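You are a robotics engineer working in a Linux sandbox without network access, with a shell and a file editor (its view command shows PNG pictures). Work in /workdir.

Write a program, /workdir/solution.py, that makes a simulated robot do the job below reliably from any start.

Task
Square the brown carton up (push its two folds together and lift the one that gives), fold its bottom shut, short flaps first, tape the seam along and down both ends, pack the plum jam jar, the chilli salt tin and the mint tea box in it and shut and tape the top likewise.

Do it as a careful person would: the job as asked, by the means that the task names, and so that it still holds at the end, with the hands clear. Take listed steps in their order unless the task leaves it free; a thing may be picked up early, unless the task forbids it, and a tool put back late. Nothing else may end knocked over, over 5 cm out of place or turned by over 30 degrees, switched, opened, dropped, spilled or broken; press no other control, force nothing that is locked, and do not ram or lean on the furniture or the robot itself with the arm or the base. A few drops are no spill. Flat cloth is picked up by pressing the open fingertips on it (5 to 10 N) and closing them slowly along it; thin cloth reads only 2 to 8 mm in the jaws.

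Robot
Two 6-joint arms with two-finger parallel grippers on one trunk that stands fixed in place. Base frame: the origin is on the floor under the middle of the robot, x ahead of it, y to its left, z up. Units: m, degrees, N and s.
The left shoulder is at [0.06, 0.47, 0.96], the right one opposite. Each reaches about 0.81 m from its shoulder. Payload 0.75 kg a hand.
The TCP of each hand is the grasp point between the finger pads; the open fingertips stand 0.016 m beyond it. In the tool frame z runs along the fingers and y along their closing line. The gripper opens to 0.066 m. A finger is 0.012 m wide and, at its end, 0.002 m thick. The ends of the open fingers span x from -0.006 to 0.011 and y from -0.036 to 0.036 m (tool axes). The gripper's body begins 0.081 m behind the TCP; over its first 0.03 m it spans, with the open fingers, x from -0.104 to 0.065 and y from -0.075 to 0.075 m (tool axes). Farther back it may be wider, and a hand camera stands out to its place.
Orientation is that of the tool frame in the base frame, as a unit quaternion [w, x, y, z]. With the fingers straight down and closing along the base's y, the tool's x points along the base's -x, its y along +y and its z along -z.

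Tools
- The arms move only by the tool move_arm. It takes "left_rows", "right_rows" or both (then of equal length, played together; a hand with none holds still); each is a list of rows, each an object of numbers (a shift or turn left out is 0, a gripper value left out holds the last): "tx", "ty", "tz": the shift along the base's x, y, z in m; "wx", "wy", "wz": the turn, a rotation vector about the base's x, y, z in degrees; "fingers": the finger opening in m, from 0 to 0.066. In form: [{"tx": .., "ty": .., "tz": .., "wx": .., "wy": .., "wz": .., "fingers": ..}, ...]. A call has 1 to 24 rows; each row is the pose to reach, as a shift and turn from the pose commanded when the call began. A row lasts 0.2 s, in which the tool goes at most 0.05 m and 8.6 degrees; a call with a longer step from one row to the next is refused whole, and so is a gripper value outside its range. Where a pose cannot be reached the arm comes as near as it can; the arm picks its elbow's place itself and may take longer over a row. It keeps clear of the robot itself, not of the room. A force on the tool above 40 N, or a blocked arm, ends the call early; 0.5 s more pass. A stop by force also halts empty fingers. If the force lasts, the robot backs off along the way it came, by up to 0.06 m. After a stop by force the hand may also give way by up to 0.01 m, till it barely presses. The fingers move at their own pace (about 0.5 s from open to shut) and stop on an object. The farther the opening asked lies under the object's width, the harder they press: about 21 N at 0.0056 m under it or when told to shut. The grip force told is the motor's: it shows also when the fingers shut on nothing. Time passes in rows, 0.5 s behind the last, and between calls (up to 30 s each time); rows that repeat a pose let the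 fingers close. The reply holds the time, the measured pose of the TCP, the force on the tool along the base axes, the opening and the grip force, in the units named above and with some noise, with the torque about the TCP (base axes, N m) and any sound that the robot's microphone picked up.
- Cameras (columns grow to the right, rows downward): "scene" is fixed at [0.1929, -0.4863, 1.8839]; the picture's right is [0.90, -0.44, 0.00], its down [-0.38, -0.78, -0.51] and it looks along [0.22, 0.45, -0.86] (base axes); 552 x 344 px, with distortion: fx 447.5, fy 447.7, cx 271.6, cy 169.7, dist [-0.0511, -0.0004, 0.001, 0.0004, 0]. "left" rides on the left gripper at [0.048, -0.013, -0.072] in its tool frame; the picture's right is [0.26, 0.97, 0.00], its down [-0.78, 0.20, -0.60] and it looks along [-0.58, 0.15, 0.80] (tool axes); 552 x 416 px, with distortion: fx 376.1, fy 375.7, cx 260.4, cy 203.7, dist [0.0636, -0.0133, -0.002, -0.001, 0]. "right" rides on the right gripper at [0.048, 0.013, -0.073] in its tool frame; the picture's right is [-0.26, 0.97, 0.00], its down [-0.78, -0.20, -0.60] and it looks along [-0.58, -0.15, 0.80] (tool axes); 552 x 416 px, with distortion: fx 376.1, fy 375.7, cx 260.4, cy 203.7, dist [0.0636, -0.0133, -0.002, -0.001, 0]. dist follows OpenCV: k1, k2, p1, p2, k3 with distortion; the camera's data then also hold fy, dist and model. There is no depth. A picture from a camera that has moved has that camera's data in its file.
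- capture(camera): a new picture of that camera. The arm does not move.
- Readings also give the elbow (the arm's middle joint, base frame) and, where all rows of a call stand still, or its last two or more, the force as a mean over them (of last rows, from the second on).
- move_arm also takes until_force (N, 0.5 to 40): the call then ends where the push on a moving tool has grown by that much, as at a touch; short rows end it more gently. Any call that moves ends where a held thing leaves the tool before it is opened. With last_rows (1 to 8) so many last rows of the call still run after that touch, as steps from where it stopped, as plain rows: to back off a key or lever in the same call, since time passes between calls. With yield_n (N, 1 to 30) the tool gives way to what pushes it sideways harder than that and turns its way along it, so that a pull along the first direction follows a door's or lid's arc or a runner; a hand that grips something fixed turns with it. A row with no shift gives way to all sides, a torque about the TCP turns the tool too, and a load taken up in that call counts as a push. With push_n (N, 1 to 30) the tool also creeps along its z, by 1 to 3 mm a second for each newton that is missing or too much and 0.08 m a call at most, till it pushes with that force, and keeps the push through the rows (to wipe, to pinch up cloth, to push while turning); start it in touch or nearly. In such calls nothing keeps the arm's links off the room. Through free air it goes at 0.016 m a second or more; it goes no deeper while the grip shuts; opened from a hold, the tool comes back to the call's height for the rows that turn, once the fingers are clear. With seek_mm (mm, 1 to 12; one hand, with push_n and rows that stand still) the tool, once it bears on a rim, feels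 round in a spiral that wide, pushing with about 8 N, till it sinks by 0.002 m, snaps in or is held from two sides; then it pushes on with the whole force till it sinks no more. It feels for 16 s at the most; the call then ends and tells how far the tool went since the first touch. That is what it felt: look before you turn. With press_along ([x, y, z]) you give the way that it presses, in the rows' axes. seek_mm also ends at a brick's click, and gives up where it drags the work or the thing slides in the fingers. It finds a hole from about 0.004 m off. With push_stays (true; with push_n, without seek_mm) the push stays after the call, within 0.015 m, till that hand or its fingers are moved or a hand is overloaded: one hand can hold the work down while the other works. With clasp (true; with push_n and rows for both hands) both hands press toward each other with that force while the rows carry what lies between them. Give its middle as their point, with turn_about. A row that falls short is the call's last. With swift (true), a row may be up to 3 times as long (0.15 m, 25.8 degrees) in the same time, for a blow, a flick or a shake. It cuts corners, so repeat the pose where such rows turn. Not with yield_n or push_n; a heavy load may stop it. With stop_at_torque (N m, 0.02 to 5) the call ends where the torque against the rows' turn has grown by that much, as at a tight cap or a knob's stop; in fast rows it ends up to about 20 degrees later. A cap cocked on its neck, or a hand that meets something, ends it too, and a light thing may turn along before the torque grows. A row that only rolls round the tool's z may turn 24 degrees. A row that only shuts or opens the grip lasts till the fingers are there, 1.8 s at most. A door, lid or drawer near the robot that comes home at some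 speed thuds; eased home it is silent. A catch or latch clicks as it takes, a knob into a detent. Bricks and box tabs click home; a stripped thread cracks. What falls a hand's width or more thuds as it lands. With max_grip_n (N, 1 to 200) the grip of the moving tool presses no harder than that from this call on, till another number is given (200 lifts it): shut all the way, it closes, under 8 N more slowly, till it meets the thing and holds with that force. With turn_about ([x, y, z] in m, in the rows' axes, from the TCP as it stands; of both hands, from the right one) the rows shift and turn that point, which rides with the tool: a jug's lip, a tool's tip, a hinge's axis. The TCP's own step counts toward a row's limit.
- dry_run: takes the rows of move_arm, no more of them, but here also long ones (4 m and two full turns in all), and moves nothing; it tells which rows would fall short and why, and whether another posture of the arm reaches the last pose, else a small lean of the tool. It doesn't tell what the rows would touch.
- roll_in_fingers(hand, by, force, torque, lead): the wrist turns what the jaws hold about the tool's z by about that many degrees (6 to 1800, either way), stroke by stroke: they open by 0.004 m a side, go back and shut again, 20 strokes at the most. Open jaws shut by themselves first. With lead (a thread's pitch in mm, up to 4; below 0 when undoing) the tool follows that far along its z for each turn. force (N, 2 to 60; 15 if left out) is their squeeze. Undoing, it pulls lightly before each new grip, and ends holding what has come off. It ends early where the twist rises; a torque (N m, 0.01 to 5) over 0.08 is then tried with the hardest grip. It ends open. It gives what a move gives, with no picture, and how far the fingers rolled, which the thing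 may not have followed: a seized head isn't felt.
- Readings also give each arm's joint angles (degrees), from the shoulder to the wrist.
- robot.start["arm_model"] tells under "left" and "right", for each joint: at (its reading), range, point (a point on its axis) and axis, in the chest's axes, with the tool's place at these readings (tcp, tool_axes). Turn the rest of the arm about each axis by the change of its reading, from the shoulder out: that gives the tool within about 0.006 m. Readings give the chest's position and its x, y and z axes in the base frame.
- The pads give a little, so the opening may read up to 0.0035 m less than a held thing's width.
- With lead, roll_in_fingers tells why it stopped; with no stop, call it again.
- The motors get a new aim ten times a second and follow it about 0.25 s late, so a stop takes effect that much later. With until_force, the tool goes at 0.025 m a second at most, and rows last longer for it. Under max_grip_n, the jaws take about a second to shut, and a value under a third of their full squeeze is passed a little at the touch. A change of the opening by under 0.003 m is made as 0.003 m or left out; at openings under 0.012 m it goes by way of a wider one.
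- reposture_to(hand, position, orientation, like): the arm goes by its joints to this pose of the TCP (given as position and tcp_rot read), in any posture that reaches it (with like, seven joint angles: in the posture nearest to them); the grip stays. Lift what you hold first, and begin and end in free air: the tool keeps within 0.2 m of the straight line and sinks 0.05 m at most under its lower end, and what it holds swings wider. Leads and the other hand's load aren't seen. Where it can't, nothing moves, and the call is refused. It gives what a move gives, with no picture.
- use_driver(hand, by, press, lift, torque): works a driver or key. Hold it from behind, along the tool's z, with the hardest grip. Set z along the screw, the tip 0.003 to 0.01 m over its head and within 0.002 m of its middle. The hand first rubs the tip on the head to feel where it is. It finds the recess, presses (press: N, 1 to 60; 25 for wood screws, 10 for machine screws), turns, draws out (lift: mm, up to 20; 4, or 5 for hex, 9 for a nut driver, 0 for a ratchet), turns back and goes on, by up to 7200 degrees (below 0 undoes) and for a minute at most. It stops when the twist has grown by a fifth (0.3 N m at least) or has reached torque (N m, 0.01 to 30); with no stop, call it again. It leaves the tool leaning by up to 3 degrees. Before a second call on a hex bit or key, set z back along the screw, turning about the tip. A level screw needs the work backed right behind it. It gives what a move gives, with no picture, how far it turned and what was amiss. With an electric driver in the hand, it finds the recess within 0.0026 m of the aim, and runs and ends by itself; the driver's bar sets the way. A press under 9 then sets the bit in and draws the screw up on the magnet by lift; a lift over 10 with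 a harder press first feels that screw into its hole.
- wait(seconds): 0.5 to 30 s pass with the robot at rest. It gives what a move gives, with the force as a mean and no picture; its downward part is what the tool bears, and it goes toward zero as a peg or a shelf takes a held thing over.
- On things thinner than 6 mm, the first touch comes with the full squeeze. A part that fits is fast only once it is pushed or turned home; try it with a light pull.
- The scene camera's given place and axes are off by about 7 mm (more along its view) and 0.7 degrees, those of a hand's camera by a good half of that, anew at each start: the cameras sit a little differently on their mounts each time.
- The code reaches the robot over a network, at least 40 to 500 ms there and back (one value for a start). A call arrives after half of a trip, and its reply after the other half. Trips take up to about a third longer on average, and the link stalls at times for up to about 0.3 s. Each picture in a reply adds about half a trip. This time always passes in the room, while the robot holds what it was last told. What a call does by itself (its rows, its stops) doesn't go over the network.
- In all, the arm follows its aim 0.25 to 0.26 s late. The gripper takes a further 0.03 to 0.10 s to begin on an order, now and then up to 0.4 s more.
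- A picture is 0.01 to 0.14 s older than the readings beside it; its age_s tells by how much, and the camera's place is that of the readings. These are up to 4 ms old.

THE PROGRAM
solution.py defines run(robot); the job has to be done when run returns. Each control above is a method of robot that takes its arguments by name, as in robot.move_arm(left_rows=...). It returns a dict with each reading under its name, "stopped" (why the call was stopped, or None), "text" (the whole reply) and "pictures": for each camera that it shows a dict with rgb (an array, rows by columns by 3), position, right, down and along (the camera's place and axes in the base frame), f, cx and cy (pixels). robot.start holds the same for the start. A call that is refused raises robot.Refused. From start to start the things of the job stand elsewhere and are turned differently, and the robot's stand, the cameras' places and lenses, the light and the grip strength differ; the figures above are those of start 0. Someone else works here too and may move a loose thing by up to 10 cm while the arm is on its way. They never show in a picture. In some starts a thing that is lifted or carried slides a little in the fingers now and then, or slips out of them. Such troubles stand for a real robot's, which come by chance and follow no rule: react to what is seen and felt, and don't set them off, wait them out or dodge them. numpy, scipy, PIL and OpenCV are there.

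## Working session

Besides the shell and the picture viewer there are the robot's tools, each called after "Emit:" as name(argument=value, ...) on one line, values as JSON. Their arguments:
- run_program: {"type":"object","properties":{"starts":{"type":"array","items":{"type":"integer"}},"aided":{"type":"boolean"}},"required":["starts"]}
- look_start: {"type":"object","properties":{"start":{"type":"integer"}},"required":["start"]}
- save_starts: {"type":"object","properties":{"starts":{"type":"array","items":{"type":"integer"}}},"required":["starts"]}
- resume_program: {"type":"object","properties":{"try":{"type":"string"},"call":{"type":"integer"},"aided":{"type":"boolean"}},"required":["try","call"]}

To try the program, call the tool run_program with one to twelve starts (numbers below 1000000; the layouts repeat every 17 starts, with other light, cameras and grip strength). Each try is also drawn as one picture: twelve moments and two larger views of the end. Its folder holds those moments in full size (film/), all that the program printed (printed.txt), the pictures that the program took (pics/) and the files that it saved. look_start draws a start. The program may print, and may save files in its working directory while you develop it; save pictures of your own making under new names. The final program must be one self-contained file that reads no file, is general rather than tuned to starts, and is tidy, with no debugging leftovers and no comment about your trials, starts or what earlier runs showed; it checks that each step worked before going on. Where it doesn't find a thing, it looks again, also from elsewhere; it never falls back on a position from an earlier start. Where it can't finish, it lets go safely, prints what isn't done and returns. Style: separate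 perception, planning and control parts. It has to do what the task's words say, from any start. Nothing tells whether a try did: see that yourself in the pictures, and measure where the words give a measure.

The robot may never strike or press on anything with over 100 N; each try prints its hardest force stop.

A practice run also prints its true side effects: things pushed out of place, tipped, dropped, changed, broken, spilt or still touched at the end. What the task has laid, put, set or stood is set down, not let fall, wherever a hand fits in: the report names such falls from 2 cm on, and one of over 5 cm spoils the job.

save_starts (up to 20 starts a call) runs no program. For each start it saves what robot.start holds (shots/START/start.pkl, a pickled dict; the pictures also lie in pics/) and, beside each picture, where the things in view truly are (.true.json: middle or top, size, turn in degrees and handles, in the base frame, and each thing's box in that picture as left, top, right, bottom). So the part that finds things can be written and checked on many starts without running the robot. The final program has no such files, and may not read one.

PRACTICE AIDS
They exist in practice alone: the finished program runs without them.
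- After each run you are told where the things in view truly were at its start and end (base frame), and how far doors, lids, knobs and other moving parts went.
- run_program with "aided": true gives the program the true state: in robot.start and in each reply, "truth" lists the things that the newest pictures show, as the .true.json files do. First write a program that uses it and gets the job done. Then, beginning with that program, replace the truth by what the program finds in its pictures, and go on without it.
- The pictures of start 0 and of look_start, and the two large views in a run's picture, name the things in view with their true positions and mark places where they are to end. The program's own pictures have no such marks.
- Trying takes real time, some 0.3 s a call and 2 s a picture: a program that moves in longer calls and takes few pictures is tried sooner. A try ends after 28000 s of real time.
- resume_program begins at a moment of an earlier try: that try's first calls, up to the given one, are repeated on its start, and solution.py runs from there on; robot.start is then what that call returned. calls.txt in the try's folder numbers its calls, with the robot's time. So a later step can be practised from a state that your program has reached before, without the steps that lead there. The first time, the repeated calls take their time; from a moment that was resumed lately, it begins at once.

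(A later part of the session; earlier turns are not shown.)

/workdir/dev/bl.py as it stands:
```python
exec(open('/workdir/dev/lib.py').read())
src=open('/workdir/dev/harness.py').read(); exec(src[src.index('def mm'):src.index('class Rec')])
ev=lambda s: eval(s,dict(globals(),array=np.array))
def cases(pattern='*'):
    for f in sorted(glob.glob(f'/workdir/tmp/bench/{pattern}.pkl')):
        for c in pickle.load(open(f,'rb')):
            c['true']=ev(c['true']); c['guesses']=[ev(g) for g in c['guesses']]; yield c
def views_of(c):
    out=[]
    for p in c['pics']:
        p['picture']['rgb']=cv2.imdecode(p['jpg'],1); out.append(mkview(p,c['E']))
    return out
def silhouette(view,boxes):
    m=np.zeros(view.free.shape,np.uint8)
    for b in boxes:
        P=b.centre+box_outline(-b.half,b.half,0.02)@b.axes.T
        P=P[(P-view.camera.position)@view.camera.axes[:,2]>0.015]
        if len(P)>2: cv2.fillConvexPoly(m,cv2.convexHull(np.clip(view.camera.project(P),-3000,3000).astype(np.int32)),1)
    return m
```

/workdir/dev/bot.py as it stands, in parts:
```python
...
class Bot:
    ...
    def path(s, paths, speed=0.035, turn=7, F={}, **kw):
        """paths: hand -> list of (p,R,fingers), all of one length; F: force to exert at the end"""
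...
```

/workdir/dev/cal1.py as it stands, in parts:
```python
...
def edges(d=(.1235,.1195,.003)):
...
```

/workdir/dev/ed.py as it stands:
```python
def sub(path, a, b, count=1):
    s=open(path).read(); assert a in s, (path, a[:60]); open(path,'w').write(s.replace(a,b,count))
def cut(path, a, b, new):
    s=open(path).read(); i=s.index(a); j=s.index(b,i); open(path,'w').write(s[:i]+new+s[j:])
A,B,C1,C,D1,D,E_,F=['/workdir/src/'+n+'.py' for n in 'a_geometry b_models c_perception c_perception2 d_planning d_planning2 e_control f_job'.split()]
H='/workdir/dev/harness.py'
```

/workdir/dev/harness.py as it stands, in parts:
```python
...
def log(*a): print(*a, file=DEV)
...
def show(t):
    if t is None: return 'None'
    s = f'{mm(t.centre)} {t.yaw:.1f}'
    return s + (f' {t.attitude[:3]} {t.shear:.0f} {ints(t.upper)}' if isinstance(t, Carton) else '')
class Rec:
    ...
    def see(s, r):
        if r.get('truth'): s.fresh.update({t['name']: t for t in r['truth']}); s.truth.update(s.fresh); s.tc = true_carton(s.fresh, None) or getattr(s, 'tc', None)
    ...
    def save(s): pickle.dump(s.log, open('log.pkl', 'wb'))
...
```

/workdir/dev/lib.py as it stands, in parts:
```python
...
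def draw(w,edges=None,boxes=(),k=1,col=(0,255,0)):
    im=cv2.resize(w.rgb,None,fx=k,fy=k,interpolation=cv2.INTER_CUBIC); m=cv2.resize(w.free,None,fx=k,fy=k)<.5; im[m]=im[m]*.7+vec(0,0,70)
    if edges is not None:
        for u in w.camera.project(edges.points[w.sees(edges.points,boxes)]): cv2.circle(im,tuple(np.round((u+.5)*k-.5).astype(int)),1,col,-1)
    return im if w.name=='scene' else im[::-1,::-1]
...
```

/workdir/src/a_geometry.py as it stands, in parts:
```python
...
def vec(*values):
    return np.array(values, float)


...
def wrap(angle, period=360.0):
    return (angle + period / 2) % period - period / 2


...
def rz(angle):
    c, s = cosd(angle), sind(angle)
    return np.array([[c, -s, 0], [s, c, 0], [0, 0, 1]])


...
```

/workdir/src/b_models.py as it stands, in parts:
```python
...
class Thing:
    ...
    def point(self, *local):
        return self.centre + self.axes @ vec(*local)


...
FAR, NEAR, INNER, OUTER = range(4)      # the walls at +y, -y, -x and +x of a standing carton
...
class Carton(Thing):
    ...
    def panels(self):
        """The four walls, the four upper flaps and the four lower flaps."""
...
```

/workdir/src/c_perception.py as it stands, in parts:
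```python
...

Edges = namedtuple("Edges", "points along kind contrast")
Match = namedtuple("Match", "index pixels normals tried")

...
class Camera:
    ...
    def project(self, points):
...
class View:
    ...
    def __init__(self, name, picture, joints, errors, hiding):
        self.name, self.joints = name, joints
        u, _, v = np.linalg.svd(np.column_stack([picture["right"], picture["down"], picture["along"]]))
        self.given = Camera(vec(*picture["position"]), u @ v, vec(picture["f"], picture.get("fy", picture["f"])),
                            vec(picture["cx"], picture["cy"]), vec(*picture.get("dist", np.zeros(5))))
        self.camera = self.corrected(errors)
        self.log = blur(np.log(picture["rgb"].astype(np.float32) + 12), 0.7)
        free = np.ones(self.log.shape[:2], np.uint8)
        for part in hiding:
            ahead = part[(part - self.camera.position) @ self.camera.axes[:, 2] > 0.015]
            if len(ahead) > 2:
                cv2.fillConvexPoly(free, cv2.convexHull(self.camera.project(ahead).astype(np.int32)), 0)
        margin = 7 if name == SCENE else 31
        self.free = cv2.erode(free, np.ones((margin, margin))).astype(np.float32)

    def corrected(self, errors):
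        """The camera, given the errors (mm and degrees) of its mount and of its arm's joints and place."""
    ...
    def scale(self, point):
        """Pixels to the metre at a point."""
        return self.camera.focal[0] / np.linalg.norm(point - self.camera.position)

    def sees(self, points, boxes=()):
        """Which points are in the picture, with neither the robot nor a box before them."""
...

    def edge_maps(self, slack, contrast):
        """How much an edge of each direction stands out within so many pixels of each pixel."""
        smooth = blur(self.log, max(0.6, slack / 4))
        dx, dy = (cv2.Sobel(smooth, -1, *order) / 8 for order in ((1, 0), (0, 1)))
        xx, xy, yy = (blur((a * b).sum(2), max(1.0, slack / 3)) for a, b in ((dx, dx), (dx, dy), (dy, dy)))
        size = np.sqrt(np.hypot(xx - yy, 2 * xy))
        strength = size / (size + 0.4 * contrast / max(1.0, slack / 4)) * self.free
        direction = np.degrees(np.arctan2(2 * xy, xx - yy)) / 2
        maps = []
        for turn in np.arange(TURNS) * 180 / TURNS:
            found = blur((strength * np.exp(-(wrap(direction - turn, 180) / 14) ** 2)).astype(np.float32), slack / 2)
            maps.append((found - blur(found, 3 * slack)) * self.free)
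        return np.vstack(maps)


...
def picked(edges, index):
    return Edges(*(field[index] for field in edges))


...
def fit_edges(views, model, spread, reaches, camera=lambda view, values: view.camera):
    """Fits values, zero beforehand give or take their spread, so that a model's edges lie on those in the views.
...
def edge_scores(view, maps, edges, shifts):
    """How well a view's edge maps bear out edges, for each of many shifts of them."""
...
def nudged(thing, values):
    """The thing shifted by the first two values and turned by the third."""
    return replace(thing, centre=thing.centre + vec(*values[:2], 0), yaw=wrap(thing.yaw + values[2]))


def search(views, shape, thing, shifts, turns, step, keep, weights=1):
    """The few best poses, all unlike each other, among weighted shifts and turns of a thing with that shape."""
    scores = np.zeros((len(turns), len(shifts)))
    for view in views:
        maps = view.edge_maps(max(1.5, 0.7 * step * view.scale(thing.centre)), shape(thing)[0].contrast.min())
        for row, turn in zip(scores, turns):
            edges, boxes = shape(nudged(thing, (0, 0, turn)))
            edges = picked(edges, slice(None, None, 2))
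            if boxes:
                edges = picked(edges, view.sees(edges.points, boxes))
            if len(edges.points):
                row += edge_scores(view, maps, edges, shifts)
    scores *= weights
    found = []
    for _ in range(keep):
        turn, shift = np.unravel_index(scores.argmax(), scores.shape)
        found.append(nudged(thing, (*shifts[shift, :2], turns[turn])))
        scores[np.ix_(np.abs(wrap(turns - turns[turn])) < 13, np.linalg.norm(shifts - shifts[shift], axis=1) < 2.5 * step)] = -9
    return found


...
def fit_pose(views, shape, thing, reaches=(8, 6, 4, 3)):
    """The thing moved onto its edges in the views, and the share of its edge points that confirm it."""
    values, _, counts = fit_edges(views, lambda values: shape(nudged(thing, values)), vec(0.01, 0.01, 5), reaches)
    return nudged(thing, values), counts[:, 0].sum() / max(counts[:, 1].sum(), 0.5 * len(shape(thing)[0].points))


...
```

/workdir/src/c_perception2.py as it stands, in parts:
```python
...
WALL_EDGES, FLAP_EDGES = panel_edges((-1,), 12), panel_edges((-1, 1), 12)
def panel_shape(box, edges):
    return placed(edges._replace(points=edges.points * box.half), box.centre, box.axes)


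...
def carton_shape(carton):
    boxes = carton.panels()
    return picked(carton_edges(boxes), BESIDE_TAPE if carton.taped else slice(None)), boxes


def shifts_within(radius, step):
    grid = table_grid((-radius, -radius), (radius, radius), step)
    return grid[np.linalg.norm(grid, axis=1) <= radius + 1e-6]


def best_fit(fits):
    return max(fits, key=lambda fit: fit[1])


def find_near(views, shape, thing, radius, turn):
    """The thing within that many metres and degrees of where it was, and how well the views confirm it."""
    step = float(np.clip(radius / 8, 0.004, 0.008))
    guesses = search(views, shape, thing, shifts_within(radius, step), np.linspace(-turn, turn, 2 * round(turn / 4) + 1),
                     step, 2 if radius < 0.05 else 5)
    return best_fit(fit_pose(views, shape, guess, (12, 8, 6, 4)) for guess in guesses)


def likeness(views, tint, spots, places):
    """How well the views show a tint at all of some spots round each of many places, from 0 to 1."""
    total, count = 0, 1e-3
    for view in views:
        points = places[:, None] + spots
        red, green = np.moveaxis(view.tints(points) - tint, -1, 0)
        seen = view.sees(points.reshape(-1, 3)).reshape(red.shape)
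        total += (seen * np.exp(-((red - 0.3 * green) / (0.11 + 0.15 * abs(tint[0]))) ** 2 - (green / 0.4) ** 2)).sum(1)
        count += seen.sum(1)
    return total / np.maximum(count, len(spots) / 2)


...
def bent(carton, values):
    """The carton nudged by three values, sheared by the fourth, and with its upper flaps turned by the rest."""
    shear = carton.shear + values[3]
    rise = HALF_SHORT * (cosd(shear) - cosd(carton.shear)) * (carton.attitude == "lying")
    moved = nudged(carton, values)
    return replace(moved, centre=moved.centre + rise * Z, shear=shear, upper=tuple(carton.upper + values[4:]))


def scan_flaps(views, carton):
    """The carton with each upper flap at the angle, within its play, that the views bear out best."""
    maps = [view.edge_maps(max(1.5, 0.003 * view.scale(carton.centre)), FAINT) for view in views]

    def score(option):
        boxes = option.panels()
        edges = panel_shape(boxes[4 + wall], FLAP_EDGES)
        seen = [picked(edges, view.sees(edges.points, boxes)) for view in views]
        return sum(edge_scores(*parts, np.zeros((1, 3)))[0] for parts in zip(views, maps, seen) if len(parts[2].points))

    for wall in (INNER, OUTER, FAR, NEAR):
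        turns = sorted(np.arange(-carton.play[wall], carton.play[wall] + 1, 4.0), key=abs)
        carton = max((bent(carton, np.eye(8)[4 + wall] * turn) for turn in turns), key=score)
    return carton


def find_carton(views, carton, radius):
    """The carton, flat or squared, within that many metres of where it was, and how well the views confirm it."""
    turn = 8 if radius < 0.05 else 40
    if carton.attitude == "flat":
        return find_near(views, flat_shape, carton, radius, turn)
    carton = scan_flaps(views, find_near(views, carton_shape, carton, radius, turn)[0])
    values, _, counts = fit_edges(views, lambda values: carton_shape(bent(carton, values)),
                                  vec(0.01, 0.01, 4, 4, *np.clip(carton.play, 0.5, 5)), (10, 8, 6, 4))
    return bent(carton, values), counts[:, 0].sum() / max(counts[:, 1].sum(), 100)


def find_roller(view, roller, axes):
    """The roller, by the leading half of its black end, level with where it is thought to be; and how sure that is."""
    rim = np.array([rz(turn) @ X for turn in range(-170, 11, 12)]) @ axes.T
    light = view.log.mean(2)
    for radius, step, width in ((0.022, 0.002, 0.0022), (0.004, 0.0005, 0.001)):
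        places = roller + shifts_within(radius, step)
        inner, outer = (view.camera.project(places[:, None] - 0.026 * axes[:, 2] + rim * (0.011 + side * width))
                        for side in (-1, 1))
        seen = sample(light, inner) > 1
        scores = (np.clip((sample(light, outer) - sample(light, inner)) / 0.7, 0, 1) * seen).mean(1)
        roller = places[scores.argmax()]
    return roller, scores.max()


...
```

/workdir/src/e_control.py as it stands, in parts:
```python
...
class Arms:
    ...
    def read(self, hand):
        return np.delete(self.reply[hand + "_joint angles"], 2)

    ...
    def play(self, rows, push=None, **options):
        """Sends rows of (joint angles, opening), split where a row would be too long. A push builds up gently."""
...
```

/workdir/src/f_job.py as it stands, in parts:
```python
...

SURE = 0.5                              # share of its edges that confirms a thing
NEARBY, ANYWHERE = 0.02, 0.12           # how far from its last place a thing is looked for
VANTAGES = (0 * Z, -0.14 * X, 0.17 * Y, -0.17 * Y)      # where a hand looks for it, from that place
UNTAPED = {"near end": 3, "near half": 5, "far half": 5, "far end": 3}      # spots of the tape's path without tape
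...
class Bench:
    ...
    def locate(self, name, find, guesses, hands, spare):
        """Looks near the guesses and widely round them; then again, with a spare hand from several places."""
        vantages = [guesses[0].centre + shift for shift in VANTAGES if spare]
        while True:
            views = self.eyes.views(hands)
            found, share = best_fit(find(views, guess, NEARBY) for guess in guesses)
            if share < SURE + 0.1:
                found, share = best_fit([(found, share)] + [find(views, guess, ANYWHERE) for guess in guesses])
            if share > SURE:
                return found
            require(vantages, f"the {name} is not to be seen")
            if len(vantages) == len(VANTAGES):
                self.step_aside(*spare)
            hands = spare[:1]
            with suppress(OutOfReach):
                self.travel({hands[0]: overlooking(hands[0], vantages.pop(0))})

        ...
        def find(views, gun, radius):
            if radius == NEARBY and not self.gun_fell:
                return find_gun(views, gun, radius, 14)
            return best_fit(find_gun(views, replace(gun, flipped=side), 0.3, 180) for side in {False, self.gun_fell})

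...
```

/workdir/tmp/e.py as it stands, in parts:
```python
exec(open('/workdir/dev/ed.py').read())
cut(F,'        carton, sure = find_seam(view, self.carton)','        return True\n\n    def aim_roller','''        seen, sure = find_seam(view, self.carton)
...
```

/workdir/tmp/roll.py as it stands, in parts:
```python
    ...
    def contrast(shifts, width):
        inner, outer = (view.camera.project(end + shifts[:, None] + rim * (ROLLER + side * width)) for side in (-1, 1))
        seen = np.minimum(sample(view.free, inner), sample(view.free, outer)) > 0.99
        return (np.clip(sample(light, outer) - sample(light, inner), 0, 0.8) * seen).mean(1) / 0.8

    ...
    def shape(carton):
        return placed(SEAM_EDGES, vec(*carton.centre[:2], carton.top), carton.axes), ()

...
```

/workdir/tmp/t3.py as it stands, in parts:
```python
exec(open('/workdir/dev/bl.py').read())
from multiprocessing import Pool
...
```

```bash
cd /workdir; cp -r src tmp/src_083; cat > tmp/e1.py <<'EOF'
exec(open('/workdir/dev/ed.py').read())
sub(C1,'''        self.free = cv2.erode(free, np.ones((margin, margin))).astype(np.float32)
''','''        self.free = cv2.erode(free, np.ones((margin, margin))).astype(np.float32)
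        self.edge_maps = cache(self.edge_maps)
''')
sub(C1,'''def search(views, shape''','''def support(views, edges, boxes, centre):
    """The sum of what the views show of edges there, one for each clear edge point; and how many points they see."""
    total, count = 0.0, 0
    for view in views:
        seen = picked(edges, view.sees(edges.points, boxes))
        if len(seen.points):
            total += edge_scores(view, view.maps_at(centre, 0.0035, 0.1), seen, np.zeros((1, 3)))[0] / 0.3
            count += len(seen.points)
    return total, count


def search(views, shape''')
sub(C1,'''        maps = view.edge_maps(max(1.5, 0.7 * step * view.scale(thing.centre)), shape(thing)[0].contrast.min())
''','''        maps = view.maps_at(thing.centre, 0.7 * step, shape(thing)[0].contrast.min())
''')
sub(C1,'''    def edge_maps(self, slack, contrast):''','''    def maps_at(self, point, slack, contrast):
        """Edge maps that allow for so many metres of error near a point."""
        return self.edge_maps(1.5 * 1.25 ** max(0, round(np.log(slack * self.scale(point) / 1.5) / np.log(1.25))), contrast)

    def edge_maps(self, slack, contrast):''')
cut(C,'def find_near(','def likeness(','''def search_near(views, shape, thing, radius, turn, keep):
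    """The few likeliest poses within that many metres and degrees of where a thing was."""
    step = float(np.clip(radius / 8, 0.004, 0.008))
    return search(views, shape, thing, shifts_within(radius, step), np.linspace(-turn, turn, 2 * round(turn / 4) + 1), step, keep)


''')
cut(C,'def scan_flaps(','def find_roller(','''def scan_flaps(views, carton):
    """The carton with each upper flap at the angle, within its play, that the views bear out best."""
    def score(option):
        boxes = option.panels()
        return support(views, panel_shape(boxes[4 + wall], FLAP_EDGES), boxes, option.centre)[0]

    for wall in (INNER, OUTER, FAR, NEAR):
        turns = sorted(np.arange(-carton.play[wall], carton.play[wall] + 1, 4.0), key=abs)
        carton = max((bent(carton, np.eye(8)[4 + wall] * turn) for turn in turns), key=score)
    return carton


def fit_carton(views, guess):
    """The squared carton moved and bent onto its edges in the views, and how well they bear it out."""
    guess = scan_flaps(views, fit_pose(views, carton_shape, guess, (12, 8, 6, 4))[0])
    values, _, _ = fit_edges(views, lambda values: carton_shape(bent(guess, values)),
                             vec(0.01, 0.01, 4, 4, *np.clip(guess.play, 0.5, 5)), (10, 8, 6, 4))
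    carton = bent(guess, values)
    total, count = support(views, *carton_shape(carton), carton.centre)
    return carton, total / max(count, 100)


def find_carton(views, carton, radius):
    """The carton, flat or squared, within that many metres of where it was, and how well the views confirm it."""
    turn, keep = (8, 2) if radius < 0.05 else (40, 4)
    if carton.attitude == "flat":
        guesses = search_near(views, flat_shape, carton, radius, turn, keep)
        return best_fit(fit_pose(views, flat_shape, guess, (12, 8, 6, 4)) for guess in guesses)
    guesses = search_near(views, carton_shape, carton, radius, turn, keep)
    if radius > 0.05 and carton.attitude != "upright" and not carton.taped:
        for shear in (-22, 22):
            guesses += search_near(views, carton_shape, bent(carton, np.eye(8)[3] * shear), radius, turn, 1)
    return best_fit(fit_carton(views, guess) for guess in guesses)


''')
EOF
python tmp/e1.py; grep -n "find_near" src/*.py dev/*.py | head
cat > dev/bench.py <<'EOF'
exec(open('/workdir/dev/bl.py').read())
from multiprocessing import Pool
cv2.setNumThreads(1)
mode,every=sys.argv[1],int(sys.argv[2])
def look(V,guesses):
    f,s=best_fit(find_carton(V,g,NEARBY) for g in guesses); s0=s
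    if s<SURE+.1: f,s=best_fit([(f,s)]+[find_carton(V,g,ANYWHERE) for g in guesses])
    return f,s,s0
def work(run):
    rng=np.random.default_rng(2); out=[]
    for k,c in enumerate(cases(run)):
        t=c['true']
        if t is None or k%every: continue
        V=views_of(c); G=c['guesses']; t0=time.process_time()
        if mode=='moved':
            d=rz(rng.uniform(0,360))@X*rng.uniform(.03,.1); a=rng.uniform(-20,20); G=[nudged(g,(d[0],d[1],a)) for g in G]
        f,s,s0=look(V,G); same=f.attitude==t.attitude
        e=(f.centre-t.centre)[:2]*1000; dy=wrap(f.yaw-t.yaw); ds=f.shear-t.shear if same and f.attitude!='flat' else 0
        df=np.abs(np.subtract(f.upper,t.upper)).max() if same and f.attitude!='flat' else 0
        bad=not same or np.linalg.norm(e)>12 or abs(dy)>6 or abs(ds)>8
        out.append((bad,s>SURE,df>20,time.process_time()-t0))
        if bad or s<=SURE or df>20: print(run,c['n'],c['where'][-32:],len(V),'%.2f %.2f'%(s0,s),show(f),'| true',show(t),'WRONG' if bad and s>SURE else '',flush=True)
    return out
runs=sorted({os.path.basename(f)[:-4] for a in sys.argv[3:] for f in glob.glob(f'/workdir/tmp/bench/{a}*.pkl')})
with Pool(2) as p: R=np.array(sum(p.map(work,runs,1),[]),float)
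print(len(R),'wrong',(R[:,0]*R[:,1]).sum(),'unsure',(1-R[:,1]).sum(),'flaps',R[:,2].sum(),'cpu',R[:,3].mean())
EOF
export OMP_NUM_THREADS=1 OPENBLAS_NUM_THREADS=1; time timeout 570 python dev/bench.py asis 1 083_start1 | cut -c1-200
```

```text
083_start10 97 spread_flaps 3 0.33 0.50 [375 28 790] -51.8 upr -4 [-31 -17 1 1] | true [372 30 790] -52.6 upr -2 [-2 0 1 1] 
083_start10 100 spread_flaps 3 0.51 0.51 [376 28 790] -52.6 upr -3 [-30 -21 1 1] | true [372 30 790] -52.6 upr -2 [-2 0 1 1] 
083_start10 105 pack/centre_carton 3 0.38 0.38 [369 41 790] -51.8 upr -2 [-35 -26 -22 -31] | true [364 42 790] -52.2 upr -2 [-2 0 -21 -27] 
083_start10 108 pack/centre_carton 3 0.47 0.47 [363 37 790] -42.7 upr -2 [-27 -24 -22 -31] | true [358 36 790] -43.1 upr -2 [-1 0 -21 -27] 
083_start10 112 pack/centre_carton 3 0.50 0.50 [363 37 790] -42.4 upr -2 [-25 -26 -21 -31] | true [358 36 790] -43.1 upr -2 [-1 0 -21 -27] 
083_start12 45 stand_up/centre_carton 3 0.35 0.45 [407 41 806] 1.0 lyi -33 [0 0 -1 0] | true [485 107 812] 1.6 lyi 24 [-0 1 0 0] 
083_start12 48 stand_up/centre_carton 3 0.43 0.43 [406 57 818] 1.3 lyi -10 [0 0 -1 0] | true [485 107 812] 1.6 lyi 24 [-0 1 0 0] 
083_start12 51 stand_up/centre_carton 3 0.41 0.41 [406 59 817] 1.0 lyi -11 [0 0 -1 0] | true [525 104 814] -0.5 lyi 22 [2 1 0 -1] 
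083_start12 57 stand_up/centre_carton 3 0.37 0.46 [519 101 815] 0.0 lyi 18 [-0 0 -1 0] | true [525 104 814] -0.5 lyi 22 [2 1 0 -1] 
083_start12 60 stand_up/centre_carton 3 0.26 0.41 [408 41 807] 0.6 lyi -32 [-0 0 -0 0] | true [518 102 813] -2.4 lyi 22 [2 1 0 -1] 
083_start12 66 stand_up/centre_carton 3 0.32 0.35 [516 37 804] -2.3 lyi -37 [-0 0 -0 0] | true [518 102 813] -2.4 lyi 22 [2 1 0 -1] 
083_start12 69 stand_up/centre_carton 3 0.30 0.44 [407 43 808] 1.0 lyi -31 [-0 0 -0 0] | true [504 104 812] -0.8 lyi 24 [2 1 0 -1] 
083_start13 137 se_top/close/shut_top/fold_outer 2 0.40 0.40 [371 20 790] -44.8 upr -3 [90 90 90 90] | true [386 6 790] -45.0 upr -3 [90 90 90 90] 
083_start13 166 se_top/close/shut_top/fold_outer 2 0.43 0.43 [388 -1 790] -43.4 upr -3 [90 90 90 90] | true [404 -15 790] -44.8 upr -3 [90 90 90 90] 
real	9m30.028s
user	1m37.292s
sys	0m28.890s
```

```bash
cd /workdir; pkill -f bench.py; free -m | head -2; cat > tmp/t5.py <<'EOF'
exec(open('/workdir/dev/bl.py').read())
ims=[]
for run,n in (('083_start13',137),('083_start12',57)):
    c=[c for c in cases(run) if c['n']==n][0]; V=views_of(c); t=c['true']; g=c['guesses'][0]
    t=replace(g,centre=t.centre,yaw=t.yaw,shear=t.shear); print(show(g),show(t))
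    t0=time.time(); f,s=find_carton(V,t,NEARBY); print(show(f),s,time.time()-t0,[support([v],*carton_shape(f),f.centre) for v in V])
    t0=time.time(); f2,s=find_carton(V,g,ANYWHERE); print(show(f2),s,time.time()-t0)
    for v in V[:2]:
        e,b=carton_shape(f)
        if v.name=='scene':
            u=v.camera.project(t.centre).astype(int); im=draw(v,e,b,3)[max(0,3*u[1]-208):3*u[1]+208,3*u[0]-276:3*u[0]+276]
        else: im=draw(v,e,b)
        ims.append(im)
save(ims,2,1)
EOF
export OMP_NUM_THREADS=1 OPENBLAS_NUM_THREADS=1; python tmp/t5.py
```

```text
               total        used        free      shared  buff/cache   available
Mem:            3984         372        3276          13         562        3611
[376 16 790] -45.4 upr -3 [90 90 90 90] [386 6 790] -45.0 upr -3 [90 90 90 90]
[371 20 790] -44.8 upr -3 [90 90 90 90] 0.4125105 0.5280454158782959 [(np.float32(37.197075), 99), (np.float32(17.254314), 33)]
[371 20 790] -44.8 upr -3 [90 90 90 90] 0.39935303 0.7523767948150635
[518 63 818] -0.2 lyi -11 [-0 0 -1 0] [525 104 814] -0.5 lyi 22 [-0 0 -1 0]
[522 107 813] 0.5 lyi 22 [-0 -0 -1 0] 0.68050605 0.7909362316131592 [(np.float32(149.63445), 227), (np.float32(5.174351), 13), (np.float32(47.301517), 57)]
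[519 101 815] 0.0 lyi 18 [-0 0 -1 0] 0.4616912 1.5805134773254395
```

View /workdir/tmp/m.png

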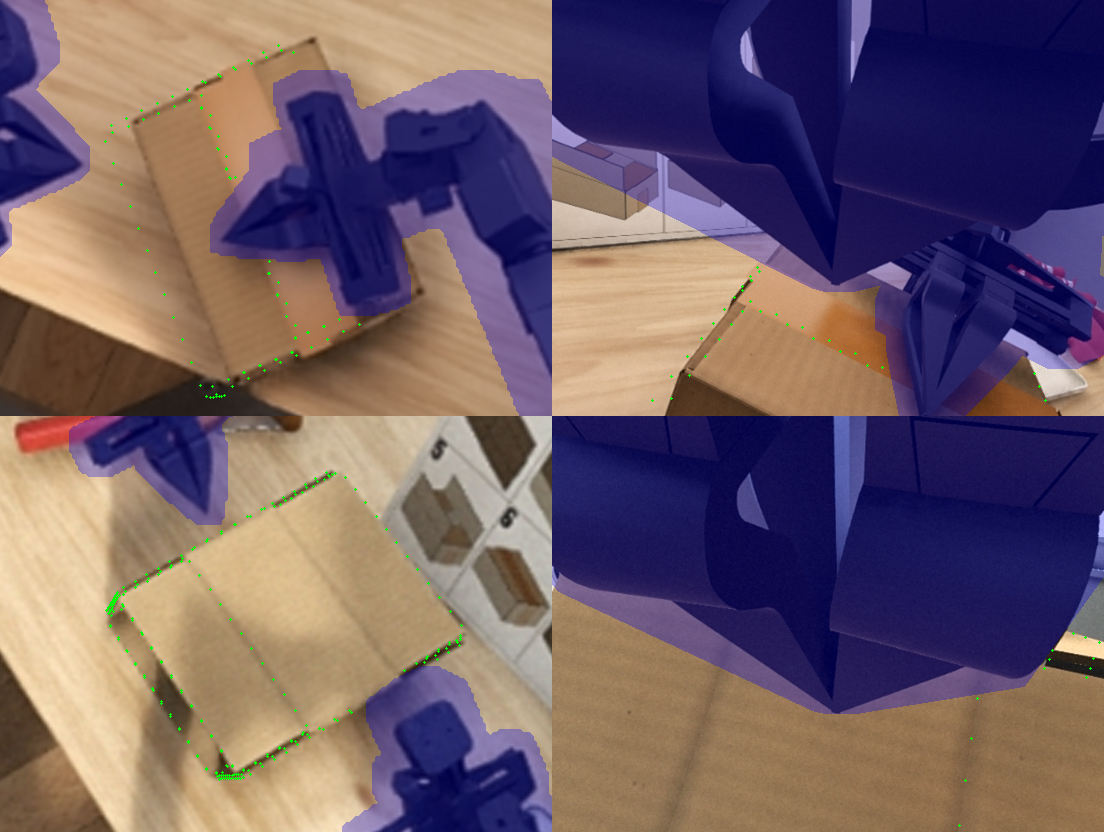

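```bash
cd /workdir; cat > tmp/e1.py <<'EOF'
exec(open('/workdir/dev/ed.py').read())
sub(C1,'''        self.edge_maps = cache(self.edge_maps)
''','''        self.maps = {}
''')
cut(C1,'    def maps_at(','    def edge_maps(','''    def maps_at(self, point, slack, contrast):
        """Edge maps that allow for so many metres of error near a point."""
        level = max(0, round(np.log(slack * self.scale(point) / 1.5) / np.log(1.25)))
        if (level, contrast) not in self.maps:
            self.maps[level, contrast] = self.edge_maps(1.5 * 1.25 ** level, contrast)
        return self.maps[level, contrast]

''')
cut(C,'def fit_carton(','def find_carton(','''def fit_carton(views, carton):
    """The squared carton moved and bent onto its edges in the views, and how well they bear it out."""
    def fitted(guess, play, reaches):
        spread = vec(0.01, 0.01, 4, 6, *np.clip(play, 0.5, 5))
        return bent(guess, fit_edges(views, lambda values: carton_shape(bent(guess, values)), spread, reaches)[0])

    carton = fitted(scan_flaps(views, fitted(carton, np.zeros(4), (12, 10, 7, 5))), carton.play, (10, 8, 6, 4))
    total, count = support(views, *carton_shape(carton), carton.centre)
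    return carton, total / max(count, 100)


''')
EOF
python tmp/e1.py; export OMP_NUM_THREADS=1 OPENBLAS_NUM_THREADS=1; time timeout 570 python dev/bench.py asis 1 083_start1 | cut -c1-200
```

```text
083_start10 97 spread_flaps 3 0.29 0.50 [375 28 790] -51.8 upr -4 [-33 -17 1 1] | true [372 30 790] -52.6 upr -2 [-2 0 1 1] 
083_start10 100 spread_flaps 3 0.52 0.52 [377 29 790] -52.7 upr -3 [-38 -20 1 1] | true [372 30 790] -52.6 upr -2 [-2 0 1 1] 
083_start10 105 pack/centre_carton 3 0.38 0.38 [369 40 790] -52.0 upr -2 [-36 -23 -22 -30] | true [364 42 790] -52.2 upr -2 [-2 0 -21 -27] 
083_start10 108 pack/centre_carton 3 0.47 0.47 [363 37 790] -42.7 upr -2 [-27 -24 -22 -31] | true [358 36 790] -43.1 upr -2 [-1 0 -21 -27] 
083_start10 112 pack/centre_carton 3 0.50 0.50 [363 37 790] -42.4 upr -2 [-25 -26 -21 -31] | true [358 36 790] -43.1 upr -2 [-1 0 -21 -27] 
083_start10 115 pack/centre_carton 3 0.44 0.44 [364 36 790] -42.8 upr -2 [-27 -23 -21 -31] | true [360 36 790] -42.9 upr -2 [-1 0 -21 -27] 
083_start10 122 pack 2 0.41 0.41 [365 36 790] -43.0 upr -2 [-31 -21 -25 -30] | true [360 36 790] -42.9 upr -2 [-1 0 -21 -27] 
083_start10 130 pack 2 0.44 0.44 [354 26 790] -42.8 upr -1 [-18 -8 -22 -30] | true [361 37 790] -43.1 upr -2 [-1 1 -21 -27] 
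083_start10 134 pack 1 0.35 0.35 [366 36 790] -42.6 upr -3 [-32 -20 -23 -29] | true [364 40 790] -43.5 upr -2 [-1 1 -21 -27] 
083_start10 138 pack 2 0.38 0.39 [369 38 790] -43.4 upr -2 [-36 -23 -23 -29] | true [364 40 790] -43.5 upr -2 [-1 1 -21 -27] 
083_start10 142 pack 1 0.34 0.37 [347 21 790] -46.2 upr -4 [-27 -20 -24 -31] | true [364 40 790] -43.5 upr -2 [-1 1 -21 -27] 
083_start10 146 pack 2 0.40 0.41 [335 11 790] -46.4 upr -2 [-36 -22 -14 -31] | true [364 40 790] -43.5 upr -2 [-1 1 -21 -27] 
083_start10 150 close_top/close/see_shut 3 0.36 0.40 [358 23 790] -43.8 upr -5 [-27 -24 -24 -27] | true [364 40 790] -43.5 upr -2 [-1 1 -21 -27] 
083_start10 153 op/close/shut_top/tuck_short_top 3 0.52 0.52 [368 39 790] -43.1 upr -2 [-27 -23 -21 -29] | true [364 40 790] -43.5 upr -2 [-1 1 -21 -27] 
083_start10 156 op/close/shut_top/tuck_short_top 3 0.48 0.48 [370 39 790] -42.8 upr -0 [-28 -19 -24 -29] | true [364 40 790] -43.5 upr -2 [-1 1 -21 -27] 
083_start12 45 stand_up/centre_carton 3 0.33 0.44 [407 41 806] 1.0 lyi -33 [0 0 -1 0] | true [485 107 812] 1.6 lyi 24 [-0 1 0 0] 
083_start12 48 stand_up/centre_carton 3 0.43 0.48 [480 104 814] 2.6 lyi 21 [0 1 -1 0] | true [485 107 812] 1.6 lyi 24 [-0 1 0 0] 
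083_start12 51 stand_up/centre_carton 3 0.41 0.41 [406 59 817] 1.0 lyi -12 [0 0 -1 0] | true [525 104 814] -0.5 lyi 22 [2 1 0 -1] 
083_start12 66 stand_up/centre_carton 3 0.32 0.36 [517 37 803] -2.3 lyi -37 [-0 0 -1 1] | true [518 102 813] -2.4 lyi 22 [2 1 0 -1] 
083_start13 137 se_top/close/shut_top/fold_outer 2 0.37 0.44 [371 20 790] -44.9 upr -3 [90 90 90 90] | true [386 6 790] -45.0 upr -3 [90 90 90 90] 
083_start13 166 se_top/close/shut_top/fold_outer 2 0.43 0.43 [388 -1 790] -43.5 upr -3 [90 90 90 90] | true [404 -15 790] -44.8 upr -3 [90 90 90 90] 
083_start12 69 stand_up/centre_carton 3 0.30 0.48 [409 39 809] 1.0 lyi -30 [-0 0 -0 0] | true [504 104 812] -0.8 lyi 24 [2 1 0 -1] 
083_start14 45 stand_up/centre_carton 3 0.37 0.42 [414 39 805] -0.2 lyi -35 [0 -0 -0 -0] | true [478 112 812] 1.3 lyi 25 [0 1 0 0] 
083_start14 48 stand_up/centre_carton 3 0.30 0.45 [414 91 817] -0.9 lyi 13 [0 -0 -0 -0] | true [481 112 812] 1.6 lyi 25 [0 1 0 0] 
083_start14 51 stand_up 3 0.44 0.49 [415 37 797] -0.1 lyi -44 [0 -0 -0 -0] | true [482 111 812] 2.0 lyi 25 [0 -0 -0 0] 
083_start14 54 stand_up/centre_carton 3 0.38 0.46 [415 39 805] -0.4 lyi -35 [0 -0 -0 -0] | true [481 112 812] 1.6 lyi 25 [0 1 0 0] 
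083_start14 57 stand_up/centre_carton 3 0.30 0.51 [414 44 812] -0.4 lyi -25 [0 -0 -0 -0] | true [482 113 812] 1.3 lyi 25 [0 1 -0 0] WRONG
083_start14 63 stand_up/centre_carton 3 0.39 0.46 [414 40 804] -0.5 lyi -37 [0 0 -0 0] | true [482 113 812] 1.3 lyi 25 [0 1 -0 0] 
083_start16 67 stand_up 3 0.65 0.65 [512 82 816] -1.6 lyi -16 [-1 1 0 1] | true [511 129 814] -1.1 lyi 19 [0 1 0 0] WRONG
083_start14 66 stand_up/centre_carton 3 0.35 0.55 [415 39 810] -0.1 lyi -28 [0 0 -0 0] | true [485 112 811] 3.2 lyi 26 [0 1 0 0] WRONG
083_start16 76 stand_up 3 0.60 0.60 [521 94 818] -3.6 lyi -10 [-1 1 0 1] | true [522 134 816] -2.7 lyi 18 [0 1 0 0] WRONG
136 wrong 4.0 unsure 23.0 flaps 14.0 cpu 1.5419993111911758
real	1m48.348s
user	3m30.620s
sys	0m1.831s
```

```bash
cd /workdir; cat > tmp/e1.py <<'EOF'
exec(open('/workdir/dev/ed.py').read())
cut(C,'def find_carton(','def find_roller(','''def find_carton(views, carton, radius):
    """The carton within that many metres of where it was, and how sure that is. Farther off, it may be bent too."""
    turn, keep = (8, 2) if radius < 0.05 else (40, 4)
    if carton.attitude == "flat":
        guesses = search_near(views, flat_shape, carton, radius, turn, keep)
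        return best_fit(fit_pose(views, flat_shape, guess, (12, 8, 6, 4)) for guess in guesses)
    guesses = search_near(views, carton_shape, carton, radius, turn, keep)
    if radius > 0.05 and not carton.taped:
        guesses += [replace(guess, play=np.where(guess.play, 48, 0)) for guess in (carton, guesses[0])]
        for shear in (-22, 22) if carton.attitude != "upright" else ():
            guesses += search_near(views, carton_shape, bent(carton, np.eye(8)[3] * (shear - carton.shear)), radius, turn, 1)
    return best_fit(fit_carton(views, guess) for guess in guesses)


''')
EOF
python tmp/e1.py; export OMP_NUM_THREADS=1 OPENBLAS_NUM_THREADS=1; time timeout 570 python dev/bench.py asis 1 083_start10 083_start5 083_start8 078 077_start1 077_start2 | cut -c1-200
```

```text
078_start4 138 close_top/close/press_bar 2 0.35 0.35 [385 14 790] -46.1 upr -5 [90 90 90 90] | true [382 14 790] -43.5 upr -2 [90 90 90 90] 
078_start4 146 close_top/close/press_bar 2 0.36 0.36 [384 14 790] -45.0 upr -4 [90 90 90 90] | true [382 14 790] -43.5 upr -2 [90 90 90 90] 
078_start4 154 close_top/close/press_bar 2 0.35 0.35 [385 14 790] -45.7 upr -5 [90 90 90 90] | true [382 14 790] -43.5 upr -2 [90 90 90 90] 
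083_start10 97 spread_flaps 3 0.29 0.50 [375 28 790] -51.8 upr -4 [-33 -17 1 1] | true [372 30 790] -52.6 upr -2 [-2 0 1 1] 
083_start10 130 pack 2 0.44 0.50 [364 32 790] -42.2 upr -2 [-5 6 -24 -28] | true [361 37 790] -43.1 upr -2 [-1 1 -21 -27] 
083_start8 58 stand_up 3 0.63 0.63 [520 92 819] 3.2 lyi 6 [0 1 1 1] | true [519 114 814] 2.7 lyi 21 [0 1 0 0] WRONG
083_start8 82 stand_up 3 0.52 0.52 [352 13 864] 1.5 bot 12 [0 1 -1 0] | true [346 -1 864] 0.8 bot 0 [-0 1 1 0] WRONG
083_start8 85 stand_up/bring_to_work 3 0.47 0.47 [352 19 864] 0.7 bot 15 [0 0 -1 0] | true [346 -1 864] 0.8 bot 0 [-0 1 1 0] 
329 wrong 2.0 unsure 5.0 flaps 1.0 cpu 0.8710796873920974
real	2m49.351s
user	4m50.219s
sys	0m2.210s
```

```bash
cd /workdir; export OMP_NUM_THREADS=1 OPENBLAS_NUM_THREADS=1; time timeout 570 python dev/bench.py moved 1 083_start5 083_start8 078_start3 078_start6 077_start7 077_start2 | cut -c1-200
```

```text
077_start2 27 square_up 3 0.61 0.61 [474 111 740] -0.5 | true [475 83 740] -1.1 WRONG
077_start2 92 turn_over 3 0.50 0.50 [302 103 864] -57.7 bot 3 [90 90 90 90] | true [392 32 864] -56.6 bot 1 [93 93 90 90] WRONG
077_start2 98 spread_flaps 3 0.69 0.69 [411 29 790] -41.4 upr 0 [0 -8 -1 0] | true [394 6 790] -42.0 upr -1 [-0 0 1 1] WRONG
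077_start7 113 pack 3 0.18 0.50 [380 20 790] -39.2 upr 1 [-22 -23 -20 -26] | true [380 19 791] -38.9 upr 1 [-24 -24 -20 -26] 
078_start6 25 square_up/lay_out 3 0.60 0.60 [357 113 740] 0.8 | true [365 45 740] -0.0 WRONG
078_start3 54 close_bottom/close/see_shut 3 0.10 0.33 [374 34 864] -42.9 bot -4 [1 0 0 0] | true [384 44 864] -46.1 bot 1 [-1 0 0 0] 
078_start3 89 spread_flaps 3 0.25 0.61 [385 12 790] -42.0 upr -3 [-0 2 -0 37] | true [388 15 790] -43.9 upr -3 [-0 0 1 1] 
078_start6 87 spread_flaps 3 0.06 0.49 [371 24 790] -44.5 upr -5 [-3 -12 7 -3] | true [383 16 790] -42.2 upr -1 [-0 0 1 1] 
078_start3 114 pack 1 0.08 0.74 [373 21 790] -42.3 upr -1 [-25 -22 -19 13] | true [377 22 790] -43.1 upr -3 [-25 -24 -20 -26] 
083_start5 42 stand_up 3 0.35 0.53 [365 92 818] -0.4 lyi 10 [-0 0 0 0] | true [486 109 813] 0.8 lyi 23 [0 1 0 -1] WRONG
083_start8 82 stand_up 3 0.22 0.37 [286 178 864] 34.7 bot 24 [0 0 -0 -0] | true [346 -1 864] 0.8 bot 0 [-0 1 1 0] 
083_start8 85 stand_up/bring_to_work 3 0.15 0.33 [350 -28 864] 0.4 bot -20 [0 -0 -1 -0] | true [346 -1 864] 0.8 bot 0 [-0 1 1 0] 
083_start5 119 pack 2 0.11 0.67 [384 18 790] -43.1 upr 1 [10 -27 -22 -22] | true [386 18 791] -43.5 upr -2 [-24 -24 -21 -22] 
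083_start8 136 spread_flaps 3 0.18 0.50 [402 -4 790] -50.3 upr -9 [-25 -22 -4 1] | true [388 8 791] -42.7 upr -1 [-23 -23 1 1] 
196 wrong 5.0 unsure 6.0 flaps 3.0 cpu 2.4934025474234685
real	4m32.927s
user	8m9.714s
sys	0m2.930s
```

```bash
cd /workdir; for n in "tape gun" "plum jam jar" "chilli salt tin" "mint tea box"; do cat runs/07[678]*/dev.txt runs/083*/dev.txt | grep "= $n pics" | python -c "
import sys,re,numpy as np
L=list(sys.stdin); S=[float(re.search(r'shares \[([\d.]+)',l).group(1)) for l in L]; C=[float(m.group(1)) for l in L for m in [re.search(r'cpu ([\d.]+)',l)] if m]
print('$n',len(S),np.percentile(S,[2,5,25,50,75]),np.percentile(C,[50,90,100]),sum('BAD' in l for l in L))"; done; cat runs/07[678]*/dev.txt runs/083*/dev.txt | grep -E "= (tape|plum|chilli|mint).*BAD" | cut -c1-170
```

```text
tape gun 132 [0.0744 0.602  0.7875 0.865  0.93  ] [ 0.2  0.7 11.3] 1
plum jam jar 61 [0.56 0.68 0.83 0.9  0.93] [0.2 0.3 0.6] 0
chilli salt tin 56 [0.003  0.1575 0.87   0.91   0.94  ] [0.2 0.3 0.9] 0
mint tea box 56 [0.584  0.62   0.7475 0.87   0.9725] [0.2 0.3 0.9] 3
  = mint tea box pics 115.. shares [0.0, 0.05, 0.69] cpu 0.9 found [431 -258 810] -6.4 true [435 -260 810] 0.0 BAD
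  = mint tea box pics 113.. shares [0.84] cpu 0.1 found [282 -212 810] -9.9 true [300 -219 810] -9.0 BAD
  = mint tea box pics 143.. shares [0.62] cpu 0.1 found [455 -285 810] 15.6 true [453 -281 810] 7.0 BAD
  = tape gun pics 173.. shares [0.57, 0.57] cpu 11.3 found [526 489 769] 52.6 true [631 370 769] 30.0 BAD
```

```bash
cd /workdir; cat > tmp/e1.py <<'EOF'
exec(open('/workdir/dev/ed.py').read())
sub(F,'''            found, share = best_fit(find(views, guess, NEARBY) for guess in guesses)
            if share < SURE + 0.1:
                found, share = best_fit([(found, share)] + [find(views, guess, ANYWHERE) for guess in guesses])
''','''            found, share = track(find, views, guesses)
''')
sub(F,'''SURE = 0.5                              # share of its edges that confirms a thing
NEARBY, ANYWHERE = 0.02, 0.12           # how far from its last place a thing is looked for
''','')
sub(C,'''def likeness(''','''def track(find, views, guesses):
    """A thing near one of its likely places; or, if the views speak clearly more for that, farther off."""
    near = best_fit(find(views, guess, NEARBY) for guess in guesses)
    if near[1] > CERTAIN:
        return near
    far = best_fit(find(views, guess, ANYWHERE) for guess in guesses)
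    far = best_fit([far, find(views, far[0], NEARBY)])
    return far if far[1] > near[1] + 0.05 else near


def likeness(''')
sub(C1,'''
Edges = namedtuple(''','''SURE, CERTAIN = 0.5, 0.72                       # support by edges that confirms a thing, and that ends the search for it
NEARBY, ANYWHERE = 0.02, 0.12                   # how far from its last place a thing is looked for

Edges = namedtuple(''')
cut('/workdir/dev/bench.py','    f,s=best_fit','def work','''    f,s=track(find_carton,V,guesses); return f,s,s
''')
EOF
python tmp/e1.py; export OMP_NUM_THREADS=1 OPENBLAS_NUM_THREADS=1; time timeout 570 python dev/bench.py moved 1 083_start5 083_start8 078_start3 078_start6 077_start7 077_start2 | cut -c1-200
```

```text
077_start2 92 turn_over 3 0.50 0.50 [302 103 864] -57.7 bot 3 [90 90 90 90] | true [392 32 864] -56.6 bot 1 [93 93 90 90] WRONG
078_start6 87 spread_flaps 3 0.49 0.49 [371 24 790] -44.5 upr -5 [-3 -12 7 -3] | true [383 16 790] -42.2 upr -1 [-0 0 1 1] 
078_start3 89 spread_flaps 3 0.61 0.61 [385 12 790] -42.0 upr -3 [-0 2 -0 37] | true [388 15 790] -43.9 upr -3 [-0 0 1 1] 
078_start3 114 pack 1 0.74 0.74 [373 21 790] -42.3 upr -1 [-25 -22 -19 13] | true [377 22 790] -43.1 upr -3 [-25 -24 -20 -26] 
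083_start5 42 stand_up 3 0.53 0.53 [343 94 818] -0.8 lyi 11 [-0 0 0 1] | true [486 109 813] 0.8 lyi 23 [0 1 0 -1] WRONG
083_start8 82 stand_up 3 0.37 0.37 [286 178 864] 34.7 bot 24 [0 0 -0 -0] | true [346 -1 864] 0.8 bot 0 [-0 1 1 0] 
083_start8 85 stand_up/bring_to_work 3 0.44 0.44 [353 -19 864] 0.6 bot -13 [0 0 -1 0] | true [346 -1 864] 0.8 bot 0 [-0 1 1 0] 
083_start5 119 pack 2 0.67 0.67 [384 20 790] -42.8 upr -0 [54 -17 -21 -27] | true [386 18 791] -43.5 upr -2 [-24 -24 -21 -22] 
196 wrong 2.0 unsure 3.0 flaps 3.0 cpu 3.042734456790817
real	5m31.049s
user	9m57.632s
sys	0m2.918s
```

```bash
cd /workdir; export OMP_NUM_THREADS=1 OPENBLAS_NUM_THREADS=1; time timeout 575 python dev/bench.py asis 1 083_start10 083_start5 083_start8 078 077_start1 077_start2 | cut -c1-200
```

```text
078_start4 138 close_top/close/press_bar 2 0.35 0.35 [385 14 790] -46.1 upr -5 [90 90 90 90] | true [382 14 790] -43.5 upr -2 [90 90 90 90] 
078_start4 146 close_top/close/press_bar 2 0.36 0.36 [384 14 790] -45.2 upr -4 [90 90 90 90] | true [382 14 790] -43.5 upr -2 [90 90 90 90] 
078_start4 154 close_top/close/press_bar 2 0.35 0.35 [385 14 790] -45.7 upr -5 [90 90 90 90] | true [382 14 790] -43.5 upr -2 [90 90 90 90] 
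083_start10 97 spread_flaps 3 0.50 0.50 [375 28 790] -51.8 upr -4 [-33 -17 1 1] | true [372 30 790] -52.6 upr -2 [-2 0 1 1] 
083_start10 130 pack 2 0.50 0.50 [363 31 790] -42.3 upr -4 [-5 44 -24 -28] | true [361 37 790] -43.1 upr -2 [-1 1 -21 -27] 
083_start5 119 pack 2 0.71 0.71 [384 20 790] -42.7 upr -0 [11 -27 -21 -27] | true [386 18 791] -43.5 upr -2 [-24 -24 -21 -22] 
083_start8 82 stand_up 3 0.52 0.52 [352 13 864] 1.5 bot 12 [0 1 -1 0] | true [346 -1 864] 0.8 bot 0 [-0 1 1 0] WRONG
083_start8 85 stand_up/bring_to_work 3 0.47 0.47 [352 19 864] 0.7 bot 15 [0 0 -1 0] | true [346 -1 864] 0.8 bot 0 [-0 1 1 0] 
329 wrong 1.0 unsure 4.0 flaps 3.0 cpu 1.42009268331307
real	4m30.876s
user	7m50.803s
sys	0m2.769s
```

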